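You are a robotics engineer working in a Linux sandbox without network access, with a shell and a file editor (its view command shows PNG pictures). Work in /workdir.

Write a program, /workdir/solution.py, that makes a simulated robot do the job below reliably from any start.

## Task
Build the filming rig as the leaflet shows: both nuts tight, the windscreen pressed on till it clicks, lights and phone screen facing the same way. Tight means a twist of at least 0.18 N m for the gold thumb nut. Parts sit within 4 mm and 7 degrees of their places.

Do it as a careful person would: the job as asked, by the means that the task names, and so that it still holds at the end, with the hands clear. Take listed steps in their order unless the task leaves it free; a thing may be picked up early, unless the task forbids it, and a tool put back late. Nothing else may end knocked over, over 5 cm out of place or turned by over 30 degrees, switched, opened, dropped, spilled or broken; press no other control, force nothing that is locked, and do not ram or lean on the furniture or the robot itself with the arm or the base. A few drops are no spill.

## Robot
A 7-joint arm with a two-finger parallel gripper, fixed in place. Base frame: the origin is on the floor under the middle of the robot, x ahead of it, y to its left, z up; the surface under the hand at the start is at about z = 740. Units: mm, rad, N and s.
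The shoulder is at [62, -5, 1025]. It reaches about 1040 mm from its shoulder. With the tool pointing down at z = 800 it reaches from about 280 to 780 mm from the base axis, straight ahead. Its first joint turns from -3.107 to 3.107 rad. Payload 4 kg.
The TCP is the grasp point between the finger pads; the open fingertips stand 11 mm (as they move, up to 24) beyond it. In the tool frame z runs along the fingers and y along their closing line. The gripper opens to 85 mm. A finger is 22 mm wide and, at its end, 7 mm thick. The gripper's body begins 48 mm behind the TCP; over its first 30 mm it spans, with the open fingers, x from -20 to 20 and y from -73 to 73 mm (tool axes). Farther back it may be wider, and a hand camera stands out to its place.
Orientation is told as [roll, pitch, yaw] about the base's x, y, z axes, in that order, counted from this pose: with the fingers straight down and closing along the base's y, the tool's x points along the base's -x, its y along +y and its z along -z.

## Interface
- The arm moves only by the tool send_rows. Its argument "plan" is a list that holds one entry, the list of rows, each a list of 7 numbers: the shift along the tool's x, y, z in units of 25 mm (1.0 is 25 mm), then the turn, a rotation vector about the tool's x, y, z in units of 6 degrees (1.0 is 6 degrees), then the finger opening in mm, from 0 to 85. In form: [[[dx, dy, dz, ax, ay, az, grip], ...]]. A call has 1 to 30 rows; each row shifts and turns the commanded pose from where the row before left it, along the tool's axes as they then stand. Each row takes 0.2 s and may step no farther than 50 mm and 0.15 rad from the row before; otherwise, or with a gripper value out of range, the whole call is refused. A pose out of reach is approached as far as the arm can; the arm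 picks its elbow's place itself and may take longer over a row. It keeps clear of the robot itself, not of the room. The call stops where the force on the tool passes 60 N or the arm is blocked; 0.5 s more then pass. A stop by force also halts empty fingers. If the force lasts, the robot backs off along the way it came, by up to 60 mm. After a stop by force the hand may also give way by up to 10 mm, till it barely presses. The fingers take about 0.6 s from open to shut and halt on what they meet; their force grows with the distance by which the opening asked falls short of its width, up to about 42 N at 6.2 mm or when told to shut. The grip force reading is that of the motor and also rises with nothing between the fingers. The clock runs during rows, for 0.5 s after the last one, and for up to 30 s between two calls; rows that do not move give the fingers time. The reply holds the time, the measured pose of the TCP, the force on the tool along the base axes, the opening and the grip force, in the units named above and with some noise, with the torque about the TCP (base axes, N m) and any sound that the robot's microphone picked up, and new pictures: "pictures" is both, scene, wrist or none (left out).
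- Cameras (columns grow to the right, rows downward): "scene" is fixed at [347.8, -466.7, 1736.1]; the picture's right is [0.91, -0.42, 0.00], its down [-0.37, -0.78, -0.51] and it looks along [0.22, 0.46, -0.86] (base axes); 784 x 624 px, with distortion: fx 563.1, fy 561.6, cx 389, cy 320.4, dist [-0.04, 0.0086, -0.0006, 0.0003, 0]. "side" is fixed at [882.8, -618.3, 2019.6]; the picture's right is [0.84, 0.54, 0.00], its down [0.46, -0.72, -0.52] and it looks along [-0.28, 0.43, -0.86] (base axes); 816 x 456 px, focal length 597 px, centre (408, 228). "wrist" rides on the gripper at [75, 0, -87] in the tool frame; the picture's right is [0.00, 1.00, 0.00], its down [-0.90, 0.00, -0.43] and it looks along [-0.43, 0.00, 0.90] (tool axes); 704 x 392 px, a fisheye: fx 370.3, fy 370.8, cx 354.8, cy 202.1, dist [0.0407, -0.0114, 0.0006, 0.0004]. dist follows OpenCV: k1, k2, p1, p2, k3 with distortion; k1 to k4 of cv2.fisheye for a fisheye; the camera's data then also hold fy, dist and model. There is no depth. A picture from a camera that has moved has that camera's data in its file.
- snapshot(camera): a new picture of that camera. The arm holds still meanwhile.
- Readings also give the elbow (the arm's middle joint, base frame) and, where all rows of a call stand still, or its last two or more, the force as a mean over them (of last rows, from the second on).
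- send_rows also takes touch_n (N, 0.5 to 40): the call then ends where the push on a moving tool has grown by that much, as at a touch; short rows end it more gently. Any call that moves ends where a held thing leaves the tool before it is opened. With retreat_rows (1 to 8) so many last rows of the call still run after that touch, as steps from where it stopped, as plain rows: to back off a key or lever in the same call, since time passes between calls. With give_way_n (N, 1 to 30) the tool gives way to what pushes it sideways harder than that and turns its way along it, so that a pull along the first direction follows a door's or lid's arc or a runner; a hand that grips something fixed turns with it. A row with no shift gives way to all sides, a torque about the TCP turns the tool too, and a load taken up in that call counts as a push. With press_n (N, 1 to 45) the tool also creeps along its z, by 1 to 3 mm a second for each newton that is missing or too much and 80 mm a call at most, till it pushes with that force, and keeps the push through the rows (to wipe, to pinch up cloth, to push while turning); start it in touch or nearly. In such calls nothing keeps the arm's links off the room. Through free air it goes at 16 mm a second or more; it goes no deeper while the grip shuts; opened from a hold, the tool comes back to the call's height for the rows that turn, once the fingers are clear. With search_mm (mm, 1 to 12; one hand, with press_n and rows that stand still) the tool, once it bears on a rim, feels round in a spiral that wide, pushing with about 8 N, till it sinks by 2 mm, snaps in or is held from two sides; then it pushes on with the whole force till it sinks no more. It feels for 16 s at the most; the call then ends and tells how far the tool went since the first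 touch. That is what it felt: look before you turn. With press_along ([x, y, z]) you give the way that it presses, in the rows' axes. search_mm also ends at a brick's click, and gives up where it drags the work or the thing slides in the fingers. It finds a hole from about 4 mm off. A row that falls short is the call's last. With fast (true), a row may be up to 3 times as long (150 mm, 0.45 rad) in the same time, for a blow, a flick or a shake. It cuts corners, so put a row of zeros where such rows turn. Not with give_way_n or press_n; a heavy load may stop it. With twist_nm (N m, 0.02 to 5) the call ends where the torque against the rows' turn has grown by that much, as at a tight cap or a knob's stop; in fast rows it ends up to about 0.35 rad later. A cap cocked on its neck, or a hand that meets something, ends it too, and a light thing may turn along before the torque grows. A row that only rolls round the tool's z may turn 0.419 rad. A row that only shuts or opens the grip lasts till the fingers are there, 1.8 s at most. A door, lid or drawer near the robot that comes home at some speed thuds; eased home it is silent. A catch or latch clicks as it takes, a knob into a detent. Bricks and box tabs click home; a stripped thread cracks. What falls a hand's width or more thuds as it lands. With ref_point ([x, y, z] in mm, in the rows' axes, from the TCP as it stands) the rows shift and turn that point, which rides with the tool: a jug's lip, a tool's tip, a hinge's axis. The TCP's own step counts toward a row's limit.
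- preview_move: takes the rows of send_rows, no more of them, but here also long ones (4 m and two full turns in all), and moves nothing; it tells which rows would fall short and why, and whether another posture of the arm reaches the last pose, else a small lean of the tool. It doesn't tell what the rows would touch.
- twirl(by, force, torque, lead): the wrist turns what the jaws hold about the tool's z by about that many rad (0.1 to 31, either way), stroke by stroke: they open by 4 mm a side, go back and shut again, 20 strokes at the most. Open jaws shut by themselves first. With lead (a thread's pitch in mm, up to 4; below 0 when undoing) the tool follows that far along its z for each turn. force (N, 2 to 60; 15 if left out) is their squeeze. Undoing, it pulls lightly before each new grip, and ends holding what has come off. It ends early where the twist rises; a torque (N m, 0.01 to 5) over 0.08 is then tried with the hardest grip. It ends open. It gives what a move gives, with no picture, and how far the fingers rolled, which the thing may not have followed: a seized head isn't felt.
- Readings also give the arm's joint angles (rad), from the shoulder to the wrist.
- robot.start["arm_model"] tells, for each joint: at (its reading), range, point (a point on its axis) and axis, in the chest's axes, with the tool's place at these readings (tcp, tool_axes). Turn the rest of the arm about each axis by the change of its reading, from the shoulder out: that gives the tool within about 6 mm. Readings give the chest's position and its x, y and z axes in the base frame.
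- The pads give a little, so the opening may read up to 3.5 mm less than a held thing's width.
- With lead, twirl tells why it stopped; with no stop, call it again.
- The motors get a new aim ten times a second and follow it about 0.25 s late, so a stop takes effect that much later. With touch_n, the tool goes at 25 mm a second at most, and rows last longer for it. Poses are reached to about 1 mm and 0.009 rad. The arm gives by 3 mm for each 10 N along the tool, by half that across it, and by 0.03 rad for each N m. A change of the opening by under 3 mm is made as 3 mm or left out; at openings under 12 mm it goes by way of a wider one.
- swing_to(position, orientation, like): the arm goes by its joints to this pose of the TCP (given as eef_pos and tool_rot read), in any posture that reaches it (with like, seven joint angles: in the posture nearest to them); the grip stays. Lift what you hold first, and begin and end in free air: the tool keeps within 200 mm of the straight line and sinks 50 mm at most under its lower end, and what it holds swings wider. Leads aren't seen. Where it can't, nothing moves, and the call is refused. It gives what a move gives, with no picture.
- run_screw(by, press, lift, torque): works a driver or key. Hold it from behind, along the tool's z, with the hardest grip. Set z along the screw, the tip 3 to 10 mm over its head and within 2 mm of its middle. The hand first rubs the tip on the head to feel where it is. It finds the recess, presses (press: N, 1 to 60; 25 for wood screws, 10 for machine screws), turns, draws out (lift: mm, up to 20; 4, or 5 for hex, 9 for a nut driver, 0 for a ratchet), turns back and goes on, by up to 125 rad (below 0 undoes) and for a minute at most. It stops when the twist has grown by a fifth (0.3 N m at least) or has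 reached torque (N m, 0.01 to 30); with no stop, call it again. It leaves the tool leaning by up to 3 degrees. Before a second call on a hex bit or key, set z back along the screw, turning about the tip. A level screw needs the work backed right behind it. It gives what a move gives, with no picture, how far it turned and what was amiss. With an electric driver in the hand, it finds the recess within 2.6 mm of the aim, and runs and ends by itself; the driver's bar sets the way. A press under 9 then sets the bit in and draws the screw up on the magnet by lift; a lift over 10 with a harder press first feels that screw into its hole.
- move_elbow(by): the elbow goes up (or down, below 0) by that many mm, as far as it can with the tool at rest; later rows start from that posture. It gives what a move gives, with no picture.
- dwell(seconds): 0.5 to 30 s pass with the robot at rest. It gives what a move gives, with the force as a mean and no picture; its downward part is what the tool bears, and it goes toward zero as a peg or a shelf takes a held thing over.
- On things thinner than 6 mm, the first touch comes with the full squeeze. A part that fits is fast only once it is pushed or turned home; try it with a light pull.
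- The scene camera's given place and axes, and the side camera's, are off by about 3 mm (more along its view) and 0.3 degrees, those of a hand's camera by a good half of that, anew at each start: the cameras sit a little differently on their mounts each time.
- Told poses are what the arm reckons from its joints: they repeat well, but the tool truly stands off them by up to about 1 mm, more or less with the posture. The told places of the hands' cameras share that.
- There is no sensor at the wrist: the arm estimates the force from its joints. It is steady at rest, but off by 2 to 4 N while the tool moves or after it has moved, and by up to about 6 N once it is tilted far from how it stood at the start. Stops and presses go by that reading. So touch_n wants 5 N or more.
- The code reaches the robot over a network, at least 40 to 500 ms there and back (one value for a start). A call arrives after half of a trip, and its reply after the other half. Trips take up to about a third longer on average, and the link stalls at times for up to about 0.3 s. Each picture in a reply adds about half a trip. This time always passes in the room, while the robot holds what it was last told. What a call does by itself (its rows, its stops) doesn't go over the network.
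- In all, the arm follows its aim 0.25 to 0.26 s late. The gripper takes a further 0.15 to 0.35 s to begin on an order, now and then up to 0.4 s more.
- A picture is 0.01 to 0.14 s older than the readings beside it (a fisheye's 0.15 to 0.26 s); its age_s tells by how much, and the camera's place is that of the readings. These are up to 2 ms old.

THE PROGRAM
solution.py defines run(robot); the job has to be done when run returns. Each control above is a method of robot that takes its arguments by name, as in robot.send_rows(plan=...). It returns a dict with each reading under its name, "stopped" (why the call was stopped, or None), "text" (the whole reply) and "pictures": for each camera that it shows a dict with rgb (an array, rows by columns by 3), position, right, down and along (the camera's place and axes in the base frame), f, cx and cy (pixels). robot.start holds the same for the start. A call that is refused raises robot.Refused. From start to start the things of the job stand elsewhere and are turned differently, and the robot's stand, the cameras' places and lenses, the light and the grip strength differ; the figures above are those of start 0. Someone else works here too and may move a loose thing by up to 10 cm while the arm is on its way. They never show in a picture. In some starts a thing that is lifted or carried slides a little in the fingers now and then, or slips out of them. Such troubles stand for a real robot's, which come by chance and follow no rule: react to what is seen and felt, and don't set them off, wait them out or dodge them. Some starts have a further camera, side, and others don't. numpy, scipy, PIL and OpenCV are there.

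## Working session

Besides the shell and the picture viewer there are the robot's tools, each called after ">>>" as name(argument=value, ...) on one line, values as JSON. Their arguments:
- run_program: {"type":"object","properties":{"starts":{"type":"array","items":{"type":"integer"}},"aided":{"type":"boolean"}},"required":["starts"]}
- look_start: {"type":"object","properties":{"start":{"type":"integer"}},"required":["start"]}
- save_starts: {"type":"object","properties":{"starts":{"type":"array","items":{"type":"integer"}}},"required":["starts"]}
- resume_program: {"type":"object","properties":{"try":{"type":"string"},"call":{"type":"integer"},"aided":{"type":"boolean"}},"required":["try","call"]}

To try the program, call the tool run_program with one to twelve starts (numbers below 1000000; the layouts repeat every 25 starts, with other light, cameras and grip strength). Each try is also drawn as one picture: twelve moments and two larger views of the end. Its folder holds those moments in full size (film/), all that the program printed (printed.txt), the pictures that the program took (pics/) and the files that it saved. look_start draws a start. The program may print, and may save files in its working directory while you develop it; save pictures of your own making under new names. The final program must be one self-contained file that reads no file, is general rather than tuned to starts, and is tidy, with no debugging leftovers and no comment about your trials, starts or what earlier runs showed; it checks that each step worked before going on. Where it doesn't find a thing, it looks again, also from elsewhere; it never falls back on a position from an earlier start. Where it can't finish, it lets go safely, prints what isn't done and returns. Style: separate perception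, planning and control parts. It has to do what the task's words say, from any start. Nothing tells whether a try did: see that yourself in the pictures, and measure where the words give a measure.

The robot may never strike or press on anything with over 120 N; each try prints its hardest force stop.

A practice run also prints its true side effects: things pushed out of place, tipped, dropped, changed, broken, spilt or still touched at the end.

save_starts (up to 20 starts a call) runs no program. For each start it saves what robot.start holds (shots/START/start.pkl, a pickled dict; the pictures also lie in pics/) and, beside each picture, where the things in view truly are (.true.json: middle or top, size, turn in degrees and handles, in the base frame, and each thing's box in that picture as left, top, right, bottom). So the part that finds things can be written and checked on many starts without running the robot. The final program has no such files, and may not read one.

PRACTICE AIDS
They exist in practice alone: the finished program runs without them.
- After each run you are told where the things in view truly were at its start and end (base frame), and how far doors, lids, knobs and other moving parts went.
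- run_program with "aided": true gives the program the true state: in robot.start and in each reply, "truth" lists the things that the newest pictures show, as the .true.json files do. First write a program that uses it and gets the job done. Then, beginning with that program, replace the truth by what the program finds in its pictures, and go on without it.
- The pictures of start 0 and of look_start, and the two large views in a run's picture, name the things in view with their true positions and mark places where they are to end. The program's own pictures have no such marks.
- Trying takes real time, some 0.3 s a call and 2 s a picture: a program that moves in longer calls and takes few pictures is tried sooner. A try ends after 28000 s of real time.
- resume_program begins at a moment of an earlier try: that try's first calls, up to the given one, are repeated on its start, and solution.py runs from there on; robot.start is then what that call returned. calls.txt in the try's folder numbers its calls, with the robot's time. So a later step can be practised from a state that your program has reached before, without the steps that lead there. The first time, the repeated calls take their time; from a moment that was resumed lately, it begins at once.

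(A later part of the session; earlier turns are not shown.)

```bash
cd /workdir; cat src/90_job.py src/65_steps.py
```

```text
# =====================================================================================
# The job
# =====================================================================================

MOST_SETBACKS, MOST_TRIES = 16, 14


class Job:
    """Works through the leaflet, and recovers from what goes wrong on the way."""

    def __init__(self, robot):
        self.worker = Worker(robot)
        self.troubles = (Setback, robot.Refused)
        self.tries = dict.fromkeys(SEATS, 0)
        self.drags = 0
        self.first_base_frame = self.last_put_aside = None

    @property
    def world(self):
        return self.worker.world

    def run(self):
        self.worker.first_survey()
        if not self.world.all(BASE):
            print('Not done: the base of the rig was not found, so nothing was built.')
            return
        self.first_base_frame = self.world.the(BASE).frame
        self.persist(self.make_room, 5)
        self.persist(self.build, MOST_SETBACKS)
        self.withdraw()
        left = ', '.join(f'{seat.kind.name} (step {seat.panel})' for seat in self.world.open_seats())
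        print(f'Not done: these parts are not fitted: {left}.' if left else 'The rig is built.')

    def persist(self, stage, most_setbacks):
        for count in range(most_setbacks):
            try:
                self.recover(after_setback=count > 0)
                stage()
                return
            except self.troubles as trouble:
                print(f'Setback: {trouble}.')

    def recover(self, after_setback):
        """Empties the hand, and makes sure of where things are."""
        worker = self.worker
        if worker.load:
            self.put_aside(worker.load)
        unexplained = after_setback and not worker.lost
        worker.find_lost()
        if unexplained or self.world.lacks_parts():
            worker.review()
        if unexplained or any(thing.seat and not thing.checked for thing in self.world.things):
            check_rig(worker)

    def put_aside(self, load):
        """A part that cannot stand is hard to take up once it lies flat, so it first gets a try at a berth."""
        kind = load.thing.kind
        berths = [berth for seat, _ in self.world.ready_seats(kind) for berth in berth_targets(self.world, seat)
                  if not self.world.the(berth.seat.host).seat] if not kind.stands and load is not self.last_put_aside else []
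        target, self.last_put_aside = best_target(Space(self.world), kind, load.grasp, berths), load
        if target:
            Fitting(self.worker, target).run()
        else:
            self.worker.lay_down()

    def make_room(self):
        """Settles which way the rig faces, and moves what would be in its way or hard to get at beside it."""
        base = self.world.the(BASE)
        while not self.world.lacks_parts():
            facing, drag, awkward = plan_site(self.world, self.first_base_frame, 3 * 4 ** self.drags)
            if not drag:
                base.frame = base.frame @ facing
                for thing in awkward:
                    self.stand_aside(thing)
                return
            self.drags += 1
            self.worker.drag_base(drag)

    def stand_aside(self, thing):
        for _ in range(3):
            transfer = plan_transfer(self.world, thing)
            if not transfer or self.carry_out(thing, transfer):
                return

    def carry_out(self, thing, transfer):
        """Gives False if things have been moved, so that the transfer must be planned anew."""
        if not self.worker.take(thing, transfer.grasp):
            return False
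        if transfer.target.seat:
            Fitting(self.worker, transfer.target).run()
        else:
            self.worker.lay_down(transfer.target)
        return True

    def build(self):
        while self.world.open_seats():
            panel = self.world.open_seats()[0].panel
            seats = [seat for seat in self.world.open_seats() if seat.panel == panel and self.tries[seat] < MOST_TRIES]
            if not seats:
                return
            self.advance(sorted(seats, key=lambda seat: self.tries[seat] // 5))
        check_rig(self.worker)

    def advance(self, seats):
        """Brings a part nearer to the first of these seats for which there is a way."""
        for seat in seats:
            pinned = self.tries[seat] > 3 or any(map(is_stored, self.world.loose(seat.kind)))
            for caution in (1.0, 0.4) if pinned else (1.0,):
                self.world.caution = caution
                thing, transfer = plan_step(self.world, seat)
                if transfer:
                    self.tries[seat] += 1
                    self.carry_out(thing, transfer)
                    return
        for seat in seats:
            self.tries[seat] += 3
            for thing in self.world.loose(seat.kind):
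                path = None if is_stored(thing) else plan_shove(self.world, thing)
                if path:
                    self.worker.shove(thing, path)
                    return
        raise Setback(f'no way was found to take the {seats[0].kind.name}')

    def withdraw(self):
        """Sets down what is still held, and takes the hand up clear of everything."""
        worker = self.worker
        if worker.load:
            with contextlib.suppress(*self.troubles):
                worker.set_down_by_touch()
        high = raised(worker.arm.aim, TABLE_Z + 330)
        if high is not None:
            with contextlib.suppress(*self.troubles):
                worker.try_travel(high)


def run(robot):
    Job(robot).run()

# =====================================================================================
# Planning: the steps of the build
# =====================================================================================

REGRASP, FAILED = 3.5, 100.0
DRAG_LEVER, DRAG_GRIP = 100.0, 72.0


def seat_targets(world, seat):
    """The poses, all equally right, that the part may have in its seat."""
    return [Target(frame, seat) for frame in seat.kind.alike(world.the(seat.host).frame @ pose(seat.place))]


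def seat_room(world, seat):
    """How far a part, in its seat and on the way down to it, stays from all that is not part of the rig.
    For a nut, the hand that turns it counts too."""
    space = Space(world, *(t for t in world.things if t.seat or t.kind in (BASE, seat.kind)))
    frames = [target.frame for target in seat_targets(world, seat)]
    if seat.kind is NUT:
        return space.clearance(hand_body(42), *(frame @ pose(26 * Z, FINGERS_DOWN) for frame in frames))
    return space.clearance(part_body(seat.kind), *(shifted(frames[0], up * Z) for up in range(0, 70, 14)))


def pressing_pose(world, thing):
    """The tool's pose and the fingers' opening with which the fingertips touch a seated part's top.
    Its height is reckoned from the table's, which is known better than the camera sees it."""
    kind, opening, space = thing.kind, 20 if thing.kind is MOUNT else 0, Space(world, thing)
    top = kind.skin[norm(kind.skin[:, :2]) < 17, 2].max() + TABLE_Z - world.the(BASE).frame[2, 3]
    tools = [thing.frame @ pose((top + tip_reach(opening)) * Z, turn(yaw * Z) @ FINGERS_DOWN)
             for yaw in np.arange(4) * math.pi / 2]
    return min(tools, key=lambda tool: strain_along(shifted(tool, (HOVER + thing.seat.entry) * Z), tool)
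               + crowding(space.clearance(hand_body(opening), tool))), opening


def topmost(world, thing):
    """The part through which a part of the rig can be pressed down."""
    over = [rider for rider in world.riders(thing) if norm(rider.frame[:2, 3] - thing.frame[:2, 3]) < 10]
    return max([thing] + over, key=lambda part: part.frame[2, 3])


def free_places(world, thing, count=3):
    """Roomy places on the table, within easy reach and away from where the bar will be."""
    places = np.array([SHOULDER * (1, 1, 0) + far * heading(a) + TABLE_Z * Z
                       for far in range(320, 650, 25) for a in spread(-2, 2, 0.06)])
    places = places[world.inset(places) > 45 + thing.kind.radius]
    solids = Solids.union([world.solids(thing), BAR.shape.solids.moved(world.the(BASE).frame)])
    room = np.min([solids.distances(places + z * Z).min(1) for z in (10, 70, 130)], axis=0) - thing.kind.radius
    worth = np.where(room > 8, np.minimum(room, 90) - 0.15 * np.abs(norm(places[:, :2] - SHOULDER[:2]) - 470), -np.inf)
    found = []
    while len(found) < count and np.isfinite(worth.max(initial=-np.inf)):
        found.append(places[worth.argmax()])
        worth[norm(places - found[-1]) < 110] = -np.inf
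    return found


def resting_poses(kind, down, place):
    return [kind.resting(down, place, yaw) for yaw in spread(0, 2 * math.pi, math.pi / 4)]


def relays(world, thing, frames, onward, bound):
    """Those of the poses on the table from which the thing can go on to one of the onward targets."""
    found = []
    for frame in frames:
        second = TransferPlanner(*world.with_moved(thing, frame)).best(onward, bound - REGRASP)
        if second:
            rolls = [0] if thing.kind.turns or tilt_of(frame) < 0.1 else spread(0, 2 * math.pi, math.pi / 6)
            found += [Target(frame @ pose(rot=turn(a * Z)), cost=second.cost + REGRASP) for a in rolls]
            bound = min(bound, second.cost + REGRASP + 2)
    return found


def berth_targets(world, seat):
    """Where a part that cannot stand can be stuck upright, to be taken anew:
    turned another way in its own seat, or in the block that it came from."""
    kind, pegged = seat.kind, seat.kind in (RING_LIGHT, POP_SHIELD)
    berths = [(replace(seat, panel=0), [q for q in (1, 2, 3) if (pegged if q % 2 else kind.turns == 1)])]
    berths += [(Seat(0, kind, block.kind, place, 18, 7, 0), range(4) if pegged else (1, 3))
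               for stored, block_kind, place in STORES if stored is kind for block in world.all(block_kind)
               if norm(apply(block.frame, np.array(place)) - world.origins[kind]) < 8]
    return [Target(world.the(berth.host).frame @ pose(berth.place, turn(q * math.pi / 2 * Z)), berth)
            for berth, quarters in berths for q in quarters]


def plan_transfer(world, thing, seat=None):
    """The next transfer that brings a thing toward its seat, or (without one) toward standing at a free place.
    Where that takes more than one grasp, the thing is first stood up or laid down handier."""
    kind, planner = thing.kind, TransferPlanner(world, thing)
    onward = seat_targets(world, seat) if seat else []
    best = planner.best(onward)
    if is_stored(thing) or (best and best.cost < REGRASP + 1.5) or not planner.can_take():
        return best
    places = free_places(world, thing)
    for rank, place in enumerate(places if kind.stands else []):
        frames = resting_poses(kind, kind.downs[0], place)
        standing = (relays(world, thing, frames, onward[:kind.turns or 12], FAILED) if seat
                    else [Target(frame, cost=REGRASP) for frame in frames])
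        onward += [replace(target, cost=target.cost + 0.2 * rank) for target in standing]
    for berth in berth_targets(world, seat) if seat and not kind.stands else []:
        onward += [replace(berth, cost=relay.cost + 5) for relay in relays(world, thing, [berth.frame], onward[:kind.turns], FAILED)]
    best = planner.best(onward)
    lying = sorted(kind.downs[kind.stands:], key=lambda down: thing.frame[2, :3] @ unit(down))
    for down, place in itertools.product(lying, places):
        bound = best.cost if best else FAILED
        if bound < 2 * REGRASP + 3:
            break
        better = planner.best(relays(world, thing, resting_poses(kind, down, place), onward, bound), bound)
        if better or best:
            return better or best
    return best


def plan_parking(world, thing, grasp):
    """Where a held part can be set down: best standing at a free place, else lying, else where it lay.
    What cannot stand may be left at a slant, from which it sinks onto its face."""
    kind = thing.kind
    targets = [] if is_stored(thing) else [Target(thing.frame, cost=5)]
    slants = (0,) if kind.stands else (0, 0.3, 0.6, 1.0, 1.6)
    for place, down, slant in itertools.product(free_places(world, thing), kind.downs, slants):
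        cost = 0 if kind.stands and down is kind.downs[0] else 3 + 3 * slant
        targets += [Target(frame, cost=cost) for some in resting_poses(kind, unit(down) - slant * Z, place)
                    for frame in (kind.alike(some) if not kind.turns else [some])]
    return best_target(Space(world, thing), kind, grasp, targets)


def shoving_paths(world, thing, way, far):
    """Yields the tool poses with which the shut fingertips come down behind a thing and push it this way."""
    body, space, own = hand_body(0), Space(world, thing), Space(World(world.table, [thing]))
    outward = bearing_of(thing.middle - SHOULDER)
    leans = [np.zeros(3)] + [tilt * DEG * heading(outward + a * DEG - math.pi / 2)
                             for tilt in (25, 45, 57) for a in (0, 40, -40, 90, -90, 180)]
    for lean, quarters in itertools.product(leans, range(4)):
        rot = turn(lean) @ turn((bearing_of(way) + quarters * math.pi / 2) * Z) @ FINGERS_DOWN
        at_middle = pose(thing.middle - tip_reach(0) * rot[:, 2], rot)
        at_middle[2, 3] = TABLE_Z + 1.8 - (body.points @ rot[2]).min()
        starts = (shifted(at_middle, -back * way) for back in range(10, round(thing.kind.radius) + 60, 5))
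        start = next((tool for tool in starts if posture(tool) is not None and
                      own.clearance(body, *(shifted(tool, up * Z) for up in range(0, 61, 15)), enough=3) > 3), None)
        if start is not None:
            end = shifted(start, (far + 6) * way)
            path = [shifted(start, 60 * Z), start, end, shifted(end, 60 * Z - 10 * way)]
            tools = [blend(a, b, share) for a, b in zip(path, path[1:]) for share in np.linspace(0, 1, 7)]
            if strain_along(*path) < math.inf and space.clearance(body, *tools, enough=1) > 1:
                yield path


def plan_shove(world, thing):
    """How to push a thing that cannot be taken where it lies to a place where it can: the tool's poses, or None."""
    space, body = Space(world, thing), part_body(thing.kind).moved(shifted(thing.frame, 2 * Z))
    need = min(space.clearance(body, np.eye(4), enough=-np.inf), 1) - 1.5
    inward = bearing_of(SHOULDER - thing.middle)
    bearings = sorted(np.arange(-180, 180, 15) * DEG, key=abs)
    for bound, far, bearing in itertools.product((3, 8), (50, 85, 120), bearings):
        way = heading(inward + bearing)
        end = shifted(thing.frame, far * way)
        if (world.inset(apply(end, thing.kind.skin)).min() > 30
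                and space.clearance(body, *(pose(d * way) for d in range(10, far + 11, 10)), enough=need) >= need
                and TransferPlanner(*world.with_moved(thing, end)).can_take(bound)):
            path = next(shoving_paths(world, thing, way, far), None)
            if path:
                return path
    return None


def plan_step(world, seat):
    """The loose thing that gets into the seat most easily, and its next transfer; (None, None) if none does."""
    plans = [(thing, plan_transfer(world, thing, seat)) for thing in world.loose(seat.kind)]
    return min((p for p in plans if p[1]), key=lambda p: p[1].cost, default=(None, None))


def hemmed_in(world, thing, grasp):
    """Whether the hand that takes a thing passes the rig too narrowly to count on it before the rig stands."""
    rig = Space(world, *(other for other in world.things if not other.seat))
    tool = grasp.tool_at(thing.kind, thing.frame)
    return rig.clearance(hand_body(round(grasp.opening)), tool, backed(tool, STAND_OFF / 2), shifted(tool, LIFT * Z)) < 3


def rehearse(world, base_frame, bound=math.inf):
    """What each step of the build would cost with the base at this pose, and which things lie awkwardly for it.
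    Ends early once the sum passes the bound."""
    trial, costs, awkward = world.with_moved(world.the(BASE), base_frame)[0], [], []
    for seat in trial.open_seats():
        targets, spare = seat_targets(trial, seat), trial.loose(seat.kind)
        cost, thing = 2 * crowding(seat_room(trial, seat) / 1.5 - 2), spare[0]
        if cost < FAILED:
            limit = FAILED if is_stored(thing) or seat.kind is BAR else REGRASP + 2
            plans = [(TransferPlanner(trial, thing).best(targets, limit), thing) for thing in spare]
            plan, thing = min(plans, key=lambda pair: pair[0].cost if pair[0] else FAILED)
            if not plan and limit < FAILED:
                awkward.append(world.things[trial.things.index(thing)])
                frames = (frame for place in free_places(trial, thing, 2)
                          for frame in resting_poses(thing.kind, thing.kind.downs[0], place)[::3])
                plan = next((relay for frame in frames for relay in relays(trial, thing, [frame], targets, 10)), None)
                cost += 2
            elif plan and is_stored(thing) and hemmed_in(trial, thing, plan.grasp):
                cost += FAILED / 2
            cost += plan.cost if plan else FAILED
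        costs.append(min(cost, FAILED))
        thing.frame, thing.seat = targets[0].frame, seat
        if sum(costs) > bound:
            break
    return costs, awkward


@dataclass
class Drag:
    """The base is drawn along by one post: it slides lengthwise, and turns about its other end."""
    side: int
    angle: float
    slide: float

    def base_at(self, frame, share=1.0):
        pivot = apply(frame, -self.side * DRAG_LEVER * X)
        return turned_about(frame @ pose(share * self.slide * X), share * self.angle * Z, pivot)

    def tools(self, frame, yaw):
        hand = pose((self.side * POST_X, 0, DRAG_GRIP), turn(yaw * Z) @ FINGERS_DOWN)
        return [self.base_at(frame, share) @ hand for share in np.linspace(0, 1, 7)]


def drag_path(world, drag):
    """The tool's poses for a drag, or None if the base or the hand has no room for it."""
    base = world.the(BASE)
    space = Space(world, base)
    frames = [drag.base_at(base.frame, share) for share in (0.3, 0.6, 1, 1.1)]
    if space.clearance(part_body(BASE).moved(pose(6 * Z)), *frames) < 4:
        return None
    paths = [drag.tools(base.frame, yaw) for yaw in (0, math.pi)]
    paths = [path for path in paths if strain_along(*path) < math.inf and space.clearance(hand_body(40), *path) > 4]
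    return min(paths, key=lambda path: strain_along(*path), default=None)


def rig_has_room(world, base_frame):
    trial = world.with_moved(world.the(BASE), base_frame)[0]
    for seat in trial.open_seats():
        if seat_room(trial, seat) < 4:
            return False
        thing = trial.loose(seat.kind)[0]
        thing.frame, thing.seat = seat_targets(trial, seat)[0].frame, seat
    return True


def plan_site(world, first_frame, drag_cost):
    """Chooses which way the rig faces and whether the base is first drawn a little aside, staying near its first pose.
    Gives the turn of the base's frame for that facing, the drag or None, and the things that will lie awkwardly."""
    now = world.the(BASE).frame
    drags = [Drag(side, angle * DEG, slide) for side in (1, -1) for angle in (0, 10, -10, 17, -17, 24, -24)
             for slide in (0, 15, -15, 28, -28, 40, -40) if angle or slide]
    best, bound, workable = None, math.inf, 0
    for drag in [None] + sorted(drags, key=lambda drag: 4 * abs(drag.angle) + 0.03 * abs(drag.slide)):
        frame = drag.base_at(now) if drag else now
        if drag and (norm(frame[:3, 3] - first_frame[:3, 3]) > 44 or abs(frame[:3, 0] @ first_frame[:3, 1]) > 0.42):
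            continue
        for facing in (np.eye(4), HALF_TURN):
            if not drag or (rig_has_room(world, frame @ facing) and drag_path(world, drag)):
                costs, awkward = rehearse(world, frame @ facing, bound)
                cost = sum(costs) + (drag_cost if drag else 0)
                if cost < bound:
                    best, bound = (facing, drag, awkward), cost
                workable += 1 if bound < FAILED / 2 else 0.2
        if bound < 28 or workable >= 5:
            break
    return best
```

```bash
cd /workdir; cat src/75_worker.py src/55_space.py
```

```text
# =====================================================================================
# Control: looking, carrying, taking and setting down
# =====================================================================================

FOAM_SQUEEZE, THIN = 14.0, 13.0


class Setback(Exception):
    """A step did not work; it may be tried again."""


@dataclass
class Load:
    thing: Thing           # keeps the pose at which it was taken
    taken: Grasp
    outline: Outline
    in_hand: np.ndarray    # the part's pose in the tool frame
    sure: np.ndarray       # that pose when it was last known for sure
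    has_slid: bool = False
    askew: bool = False    # it sits in no way that the cameras can make out
    false_alarms: int = 0  # slides that the hand camera saw and the scene camera did not

    @property
    def in_doubt(self):
        return self.in_hand is not self.sure

    @property
    def grasp(self):
        return replace(self.taken, hand=inv(self.in_hand))

    @property
    def solids(self):
        return self.thing.kind.shape.solids.moved(self.in_hand)


class Worker:
    """The arm with its camera, what it knows of the table, and what it holds."""

    def __init__(self, robot):
        self.arm, self.world = Arm(robot), World()
        self.scene = scene = View(robot.start['pictures']['scene'], self.arm.tool, self.arm.opening)
        self.bearing = bearing_of(scene.on_level(scene.middle[None], TABLE_Z)[0] - SHOULDER)
        self.mount_error, self.scene_error = np.eye(4), np.eye(4)
        self.load = None
        self.lost = []     # things that are not where they were last known to be

    # ----- moving about -----

    def body(self):
        if self.load:
            return laden_body(self.arm.opening, self.load.thing.kind, self.load.in_hand)
        return hand_body(round(min(self.arm.opening, WIDEST)))

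    def untwist(self):
        """The arm may tip its wrist over by itself; then it rises until it has room to swing back. Tells whether it had."""
        arm, space, twisted = self.arm, Space(self.world), self.arm.joints[5] < 0
        for _ in range(6 if twisted else 0):
            here = raised(arm.aim, 0)
            if here is not None and space.along_swing(self.body(), arm.joints, posture(here)) > 10:
                arm.swing(arm.joints, posture(here))
                break
            arm.move_by(50 * Z)
        return twisted

    def try_travel(self, goal):
        """Takes the hand and its load through free space to the goal; gives False if there is no way.
        Where the arm falls short, the rest of the way is planned anew."""
        arm, space, body = self.arm, Space(self.world), self.body()
        for _ in range(3):
            route = plan_route(space, body, arm.aim, goal)
            if route is None:
                return False
            up, postures, down = route
            arrived = arm.move(*up)
            if postures and self.untwist():
                continue
            arrived = (arrived and (not postures or arm.swing(*postures, functools.partial(space.may_swing, body)))
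                       and arm.move(*down))
            stopped = arm.reply['stopped']
            self.check_hold()
            if arrived:
                return True
            if stopped:
                break
        raise Setback('the arm was stopped on its way')

    def travel(self, goal):
        if not self.try_travel(goal):
            raise Setback('there is no free way')

    def set_fingers(self, opening):
        """Opens or shuts the empty hand, after rising as far as that takes room."""
        space, body, low = Space(self.world), hand_body(round(opening)), self.arm.aim
        if space.clearance(body, low) < 3:
            stands = (raised(low, low[2, 3] + up) for up in range(30, 300, 30))
            self.travel(next((stand for stand in stands if stand is not None and space.clearance(body, stand) > 3), low))
        self.arm.grip(opening)

    # ----- looking -----

    def look(self):
        picture = self.arm.picture()
        self.check_hold()
        view = View(picture, self.arm.tool, self.arm.opening, self.load and self.load.solids)
        view.correct(self.mount_error)
        return view

    def look_from(self, stands):
        """Views from those of the stands, well above the table, that the hand can get to."""
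        views = []
        for stand in stands:
            if self.try_travel(stand):
                if not self.load and self.arm.asked < WIDEST:
                    self.set_fingers(WIDEST)
                views.append(self.look())
        return views or [self.look()]

    def look_over(self, place):
        return self.look_from(stands_over(Space(self.world), self.body() + hand_body(WIDEST), place))

    def look_at_rig(self):
        views = self.look_over(apply(self.world.the(BASE).frame, POST_TOP * Z))
        follow_rig(self.world, views)
        return views

    def first_survey(self):
        """Looks over the whole table, learns how the cameras sit, and finds the things."""
        views = [self.look()]
        for again in (False, True):
            openings = itertools.chain((60, 30), itertools.repeat(WIDEST))
            for stand, opening in zip(survey_stands(self.bearing, again), openings):
                if self.arm.swing(self.arm.joints, posture(stand)):
                    if opening != self.arm.asked:
                        self.arm.grip(opening)
                    views.append(self.look())
            self.world, self.mount_error = survey(views, self.bearing)
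            if not self.world.missing():
                break
        if self.world.things:
            self.world.find_missing(views, convincing=PRESENT)
            self.scene_error = calibrate_fixed(self.scene, self.world.things)

    def review(self):
        """Looks over the whole table again, for what has been moved and for what is missing."""
        world, views = self.world, []
        for again in (False, True):
            views += self.look_from(survey_stands(self.bearing, again))
            follow_rig(world, views)
            for thing in note_changes(world, views, world.the(BASE), doubt=CERTAIN)[1]:
                world.strike_off(thing)
            world.find_missing(views, convincing=PRESENT if again else CONVINCING)
            if not world.missing():
                return

    def find_lost(self):
        """Looks for each lost thing round the place where it was lost."""
        world = self.world
        while self.lost:
            thing = self.lost.pop()
            views = self.look_over(np.append(thing.middle[:2], TABLE_Z))
            fit = world.search_berths(thing.kind, views)
            if rating(fit) < CERTAIN:
                fit = max(fit, world.search_near(thing.kind, thing.middle, 200, views), key=rating)
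            if rating(fit) > CONVINCING:
                world.add(thing.kind, fit.frame)
            for other in note_changes(world, views, world.the(BASE))[1]:
                world.strike_off(other)

    def lose(self, thing):
        self.world.strike_off(thing)
        self.lost.append(thing)
        raise Setback(f'the {thing.kind.name} is not where it should be')

    # ----- taking and holding -----

    def approach(self, thing, ready):
        """Comes up to a thing, looking at it from the side and from the ready pose.
        Tells whether it, and all round it, still stood as expected."""
        world, views = self.world, []
        for stand in vantages(Space(world), self.body(), ready, thing, world.solids(thing))[:1] + [ready]:
            self.travel(stand)
            views.append(self.look())
            if len(views) > 1 and any(thing in some for some in note_changes(world, views[-1:])):
                return False
            fit = find_again(world, thing, views)
            if rating(fit) < PRESENT:
                self.lose(thing)
            moved = displacement(thing, fit.frame) > 6
            world.move(thing, fit.frame)
            if moved or (len(views) == 1 and note_changes(world, views, thing)[0]):
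                return False
        return True

    def close_on(self, thing, tool, width):
        """Moves the open fingers in and shuts them on a thing of this width; beside a thin one they feel for the table."""
        arm, ready, opening = self.arm, self.arm.aim, self.arm.asked
        if not arm.move(backed(tool, STAND_OFF - 8), tool, speed=60, touch_n=14):
            arm.move(ready, speed=100)
            raise Setback(f'the fingers met something at the {thing.kind.name}')
        if apply(thing.frame, thing.kind.skin)[:, 2].max() < TABLE_Z + THIN and arm.lower(9, touch=7):
            arm.move_by(Z, speed=20)
        if thing.kind is WINDSCREEN:
            arm.grip(width - FOAM_SQUEEZE, rows=5)
        elif not max(width - 3.6, 0.8) < arm.grip(0) < width + 3:
            arm.grip(opening)
            arm.move(ready, speed=100)
            raise Setback(f'the fingers missed the {thing.kind.name}')

    def take(self, thing, grasp):
        """Takes a thing up; gives False if things have been moved, so that the transfer must be planned anew."""
        self.set_fingers(grasp.opening)
        try:
            if not self.approach(thing, backed(grasp.tool_at(thing.kind, thing.frame), STAND_OFF)):
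                return False
            tool = grasp.tool_at(thing.kind, thing.frame)
            self.close_on(thing, tool, grasp.width)
        except Setback:
            thing.failed += (grasp.hand,)
            raise
        self.world.strike_off(thing)
        in_hand = inv(self.arm.tool) @ tool @ inv(grasp.hand)
        in_hand[1, 3] = inv(grasp.hand)[1, 3]
        load = self.load = Load(thing, grasp, Outline(thing.kind), in_hand, in_hand)
        load.in_hand = load.outline.learn(in_hand, self.look())
        if not (thing.kind is RING_LIGHT and can_roll(RING_LIGHT, in_hand)):
            load.sure = load.in_hand
        self.arm.move_by(LIFT * Z, speed=50)
        self.check_hold()
        return True

    def note_slip(self):
        self.lost.append(Thing(self.load.thing.kind, self.arm.tool @ self.load.in_hand))
        self.load = None
        raise Setback(f'the {self.lost[-1].kind.name} slipped out of the fingers')

    def check_hold(self):
        """The fingers' opening tells whether a part is still held; for foam, which gives way, it only confirms a slip."""
        arm, load = self.arm, self.load
        if load:
            least = 0 if load.thing.kind is WINDSCREEN else 0.9 * load.taken.width - 1.5
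            if arm.stopped_by('left the tool'):
                arm.rest(4)
                least = max(least, arm.asked + 0.7)
            if arm.opening < least:
                self.note_slip()

    def look_at_load(self):
        """Gives a new view and the held part's pose in the tool frame; a slide in the fingers is taken note of."""
        view, load = self.look(), self.load
        if load.thing.kind is WINDSCREEN and not load.outline.is_there(load.in_hand, view):
            self.note_slip()
        in_hand, slid = load.outline.locate(load.in_hand, view)
        if slid and load.false_alarms < 2:
            load.in_hand, load.has_slid = in_hand, True
            view.set_load(load.solids)
        return view, load.in_hand if slid else in_hand

    def show_load(self):
        """Holds the part up to the scene camera, which sees it from the side, and takes note of how it sits."""
        arm, load, kind = self.arm, self.load, self.load.thing.kind
        stands = showing_stands(self.world, self.scene, self.body(), arm.aim)
        for count, stand in enumerate(itertools.islice(stands, 0 if kind is NUT else 2)):
            self.travel(stand)
            view, outline = self.look(), Outline(kind)
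            side_view = View(arm.snapshot('scene'), arm.tool, arm.opening)
            side_view.correct(self.scene_error)
            in_hand = outline.measure(load.sure, view, side_view)
            if in_hand is not None:
                slid = displacement(Thing(kind, load.sure), in_hand) > 3
                load.false_alarms += load.in_doubt and not slid
                load.in_hand, load.outline, load.has_slid = in_hand, outline, load.has_slid or slid
                break
            if count and load.in_doubt and kind.stands:
                load.askew = True
                raise Setback(f'the {kind.name} sits askew in the fingers')
        load.sure = load.in_hand

    # ----- setting down and pushing -----

    def let_go(self, frame, seat=None):
        """Opens the fingers, leaving the part at this frame, and draws back."""
        thing = Thing(self.load.thing.kind, frame, seat)
        self.arm.grip(self.load.taken.release)
        self.load = None
        self.world.things.append(thing)
        self.arm.move(backed(self.arm.tool, STAND_OFF), speed=100)
        return thing

    def lay_down(self, target=None):
        """Sets the held part on the table, at the target if that can still be reached."""
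        arm, load, world = self.arm, self.load, self.world
        for _ in range(0 if load.askew else 5):
            if not target or not best_target(Space(world), load.thing.kind, load.grasp, [target]):
                target = plan_parking(world, load.thing, load.grasp)
            if not target:
                break
            self.travel(shifted(target.frame @ inv(load.in_hand), target.drop * Z))
            view, in_hand = self.look_at_load()
            home = target.frame @ inv(in_hand)
            if load.in_doubt:
                self.show_load()
            elif not note_changes(world, [view])[0] and angle_between(home, arm.aim) < 0.1:
                arm.move(shifted(home, target.drop * Z), speed=60)
                arm.lower(target.drop + 0.5)
                self.check_hold()
                thing = self.let_go(target.frame)
                if rating(refit(world, thing, [self.look()])) < PRESENT:
                    self.lose(thing)
                return
        self.set_down_by_touch()

    def set_down_by_touch(self):
        """Lowers the held part, however it sits in the fingers, onto a free place and lets go; it must be found anew."""
        arm, load = self.arm, self.load
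        for place in free_places(self.world, load.thing):
            tool = pose(place, turn((bearing_of(place - SHOULDER) + math.pi) * Z) @ FINGERS_DOWN)
            if self.try_travel(shifted(tool, (self.body().points[:, 2].max() + 30) * Z)):
                break
        arm.lower(arm.aim[2, 3] - TABLE_Z)
        self.lose(self.let_go(arm.tool @ load.in_hand))

    def shove(self, thing, path):
        """Pushes a thing over the table with the shut fingertips, and finds it again."""
        arm, (ready, start, end, clear) = self.arm, path
        self.set_fingers(0)
        if self.approach(thing, ready):
            if arm.move(start, speed=60, touch_n=12):
                arm.move(end, speed=40, touch_n=18)
            arm.move_by(clear[:3, 3] - end[:3, 3], speed=100)
            self.world.strike_off(thing)
            self.lost.append(thing)
            self.find_lost()

    def drag_base(self, drag):
        """Draws the base a little aside by one of its posts, and finds it again."""
        arm, base = self.arm, self.world.the(BASE)
        path = [inv(base.frame) @ tool for tool in drag_path(self.world, drag)]
        self.set_fingers(40)
        if self.approach(base, backed(base.frame @ path[0], STAND_OFF)):
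            path = [base.frame @ hand for hand in path]
            self.close_on(base, path[0], 20)
            arm.glide([shifted(tool, 2.5 * Z) for tool in path] + path[-1:], speed=30)
            arm.grip(40)
            arm.move_by(STAND_OFF * Z)
            self.world.move(base, drag.base_at(base.frame))
            self.look_at_rig()

# =====================================================================================
# Planning: free space and routes
# =====================================================================================

@dataclass
class Body:
    """Points on something that moves, each with the distance that it has to keep; balls enclose groups of them."""
    points: np.ndarray
    keep: np.ndarray
    ball: np.ndarray       # of each point
    centres: np.ndarray
    radii: np.ndarray

    @staticmethod
    def of(points, keep):
        ball = np.unique(np.rint(points / 42), axis=0, return_inverse=True)[1].ravel()
        centres = np.array([points[ball == i].mean(0) for i in range(ball.max() + 1)])
        radii = np.zeros(len(centres))
        np.maximum.at(radii, ball, norm(points - centres[ball]) + keep)
        return Body(points, keep, ball, centres, radii)

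    def moved(self, frame):
        return replace(self, points=apply(frame, self.points), centres=apply(frame, self.centres))

    def __add__(self, other):
        other = replace(other, ball=other.ball + len(self.radii))
        return Body(*(np.concatenate(pair) for pair in zip(vars(self).values(), vars(other).values())))


@functools.lru_cache(maxsize=None)
def hand_body(opening):
    """The hand in the tool frame; the farther behind the fingertips, the more distance it keeps."""
    fingers, layers = finger_shape(opening), []
    for shape, step in ((fingers, 5), (fingers, 10), (wrist_shape(), 17)):
        points = shape.skin(step)[0]
        layers.append(points[(tip_reach(opening) - points[:, 2] < 37.5) == (step == 5)])
    points = np.vstack(layers)
    return Body.of(points, np.interp(tip_reach(opening) - points[:, 2], (0, 10, 40, 100, 200), (1, 1, 3, 8, 15)))


@functools.lru_cache(maxsize=None)
def part_body(kind):
    return Body.of(kind.skin, np.ones(len(kind.skin)))


def laden_body(opening, kind, in_hand):
    return hand_body(round(opening)) + part_body(kind).moved(in_hand)


class Space:
    """Tells how freely the hand and its load stand among the things, the table, the walls and the robot."""
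    AMPLE = 30.0

    def __init__(self, world, *left_out):
        self.table, self.solids, self.caution = world.table, world.solids(*left_out), world.caution
        reach = (np.abs(self.solids.rot) @ self.solids.half[..., None])[..., 0]
        self.low, self.high = self.solids.centre - reach, self.solids.centre + reach

    def headroom(self, points):
        """How far the points are from the table, the walls round it and the robot's stand."""
        local = (points - self.table[:3, 3]) @ self.table[:3, :3]
        beyond = np.maximum(np.abs(local[:, 0]) - TABLE.size[0] / 2, local[:, 1] - TABLE.size[1] / 2)
        column = np.maximum(np.hypot(*(points[:, :2] - SHOULDER[:2]).T) - 95, points[:, 2] - SHOULDER[2] - 200)
        return np.minimum(np.minimum(points[:, 2] - TABLE_Z, 35 - beyond), column)

    def clearance(self, body, *tools, enough=0.0, ample=AMPLE):
        """The least room to spare at these tool poses, up to ample; the search ends once it is less than enough.
        The table, the walls and the stand count only where they are too near."""
        least = ample
        for tool in tools:
            centres = apply(tool, body.centres)
            close = (self.headroom(centres) < body.radii)[body.ball]
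            overstep = (self.headroom(apply(tool, body.points[close])) - body.keep[close]).min(initial=0)
            least = min(least, overstep) if overstep < 0 else least
            reach = (body.radii + max(least, 0))[:, None]
            near = ((self.low < (centres + reach).max(0)) & (self.high > (centres - reach).min(0))).all(1)
            if least >= enough and near.any():
                pairs = self.solids[near].distances(centres) < reach
                close, solids = pairs.any(1)[body.ball], self.solids[near][pairs.any(0)]
                if len(solids):
                    gaps = solids.distances(apply(tool, body.points[close]))
                    least = min(least, (gaps - self.caution * body.keep[close, None]).min())
            if least < enough:
                break
        return least

    def line_is_free(self, body, start, end):
        """Whether the straight way keeps clear of everything, or at least no tighter than its ends."""
        need = min(self.clearance(body, start, end, enough=-np.inf, ample=3) - 0.5, 2)
        length = max(norm(end[:3, 3] - start[:3, 3]), 200 * angle_between(start, end), 1)
        tools = [blend(start, end, share) for share in spread(0, 1, 8 / length)]
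        return self.clearance(body, *tools, enough=need, ample=3) >= need

    def along_swing(self, body, start, end):
        tools = swing_path(start, end)
        lowest = min((body.points @ tool[2, :3]).min() + tool[2, 3] for tool in tools)
        return min(lowest - TABLE_Z, self.clearance(body, *tools))

    def may_swing(self, body, start, end):
        """Whether a swing by the joints keeps clear of everything and does not sag."""
        heights = [tool[2, 3] for tool in swing_path(start, end)]
        return min(heights) > min(heights[0], heights[-1]) - 40 and self.along_swing(body, start, end) > 6


def swing_path(start, end):
    count = 2 + int(np.abs(end - start) @ (600, 500, 300, 400, 200, 350, 150) / 35)
    return [tool_of(joints) for joints in np.linspace(start, end, count)]


def raised(tool, z):
    """The pose at height z over the tool's; drawn toward a middling distance, or turned, as far as the joints demand."""
    out = (tool[:3, 3] - WRIST_TO_TCP * tool[:3, 2] - SHOULDER) * (1, 1, 0)
    changes = sorted(itertools.product(range(0, 260, 15), (0, 0.3, -0.3, 0.7, -0.7)), key=lambda c: c[0] + 200 * abs(c[1]))
    poses = (shifted(turned_about(tool, yaw * Z, tool[:3, 3]),
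                     max(z - tool[2, 3], 0) * Z + drawn * unit(out) * np.sign(400 - norm(out))) for drawn, yaw in changes)
    return next((high for high in poses if (joints := posture(high)) is not None
                 and (joints[5] < 1.75 or z < SHOULDER[2] + 100)), None)


def climb(space, body, low, high):
    """Poses from low to high: straight if that is free, else by way of a step back or aside."""
    if norm(high[:3, 3] - low[:3, 3]) < 1:
        return [low]
    if space.line_is_free(body, low, high):
        return [low, high]
    ways = [-low[:3, 2], unit(low[:3, 2] * (-1, -1, 0))] + [heading(a) for a in spread(0, 2 * math.pi, 0.8)]
    for far, way in itertools.product((40, 90, 150), ways):
        via = shifted(low, far * way)
        for path in ([low, via, high], [low, via, shifted(via, max(high[2, 3] - via[2, 3], 0) * Z), high]):
            if strain_along(*path[1:]) < math.inf and all(space.line_is_free(body, *leg) for leg in zip(path, path[1:])):
                return path
    return None


def plan_route(space, body, tool, goal):
    """A way to the goal: poses to rise through, two postures to swing between, poses to sink through; or None."""
    close = norm(goal[:3, 3] - tool[:3, 3]) < 150 and angle_between(tool, goal) < 0.4
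    if close and space.line_is_free(body, tool, goal):
        return [goal], None, []
    for spare, rise in itertools.product((22, 8), range(0, 400, 30)):
        z = max(tool[2, 3], goal[2, 3]) + rise
        first, last = raised(tool, z), raised(goal, z)
        if first is None or last is None or space.along_swing(body, posture(first), posture(last)) < spare:
            continue
        up, down = climb(space, body, tool, first), climb(space, body, goal, last)
        if up and down:
            return up[1:], (posture(first), posture(last)), down[-2::-1]
    return None


def survey_stands(bearing, again=False):
    """Tool poses from which the hand camera, taken together, sees all of a table that lies toward the bearing."""
    arcs = (((310, 1160, 22, (-55, -25, 0, 25, 55)), (690, 1170, -8, (45, 15, -15, -45))) if again else
            ((380, 1170, 5, (45, 15, -15, -45)), (615, 1220, 2, (-33, 0, 33))))
    tools = [camera_stand(SHOULDER * (1, 1, 0) + far * heading(bearing + a * DEG) + z * Z, bearing + a * DEG, lean * DEG)
             for far, z, lean, angles in arcs for a in angles]
    return [tool for tool in tools if posture(tool) is not None]


def stands_over(space, body, place):
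    """Tool poses to both sides of a place and well above it, from which the hand camera looks at it."""
    bearing = bearing_of(place - SHOULDER)
    for side in (1, -1):
        aside = place + 85 * side * heading(bearing + math.pi / 2)
        tools = (camera_stand(aside + up * (Z - math.tan(lean * DEG) * heading(bearing)), bearing, lean * DEG)
                 for up in (290, 360, 430) for lean in (-10, 5, -25, 20, 35))
        yield from itertools.islice((t for t in tools if posture(t) is not None
                                     and space.clearance(body, t) > 25), 1)


def showing_stands(world, scene, body, start):
    """Yields tool poses, best first and with a way there and back, at which the scene camera sees a held part
    from close by and nearly along the fingers' closing line."""
    rays = scene.rays(scene.middle + np.array(list(itertools.product((0, -190, 190), (0, -130, 130)))))
    space, found, used = Space(world), [], []
    for ray, far, slant, roll in itertools.product(rays, range(480, 1150, 80), (12, 25), (0, 30, -30)):
        across, place = unit(np.cross(ray, Z)), scene.eye + far * ray
        closing = turn(slant * DEG * across) @ ray
        approach = turn(roll * DEG * closing) @ np.cross(closing, across)
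        cost = 4.5 * far / scene.focal[0] + (slant + abs(roll)) / 30 + max(100 - world.inset(place), 0) / 100
        for side in (1, -1) if place[2] > TABLE_Z + 200 else ():
            tool = pose(place - 50 * approach, np.array([side * np.cross(closing, approach), side * closing, approach]).T)
            found.append((cost + 2 * strain_along(tool), tool))
    for cost, tool in sorted(found, key=lambda pair: pair[0]):
        if (cost < math.inf and all(norm(tool[:3, 3] - place) > 120 for place in used) and space.clearance(body, tool) > 20
                and plan_route(space, body, start, tool) and plan_route(space, body, tool, start)):
            used.append(tool[:3, 3])
            yield tool


def vantages(space, body, tool, thing, others):
    """Poses a little above and beside the tool's from which the camera sees the thing, best first."""
    points = apply(thing.frame, thing.kind.skin[::max(1, len(thing.kind.skin) // 40)])
    sideways = unit(tool[:3, 1] * (1, 1, 0))
    found = []
    for far, up, side in itertools.product((70, 45, 20), (40, 75, 15), (1, -1)):
        stand = shifted(tool, up * Z + far * side * sideways)
        if (len(found) < 4 and strain_along(stand, tool) < math.inf and space.clearance(body, stand) > 10
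                and space.line_is_free(body, stand, tool)):
            hidden = others.crossed(apply(stand, CAMERA_MOUNT[:3, 3]), points).any(1).mean()
            found.append((hidden + 0.03 * len(found), stand))
    return [stand for _, stand in sorted(found, key=lambda pair: pair[0])]
```

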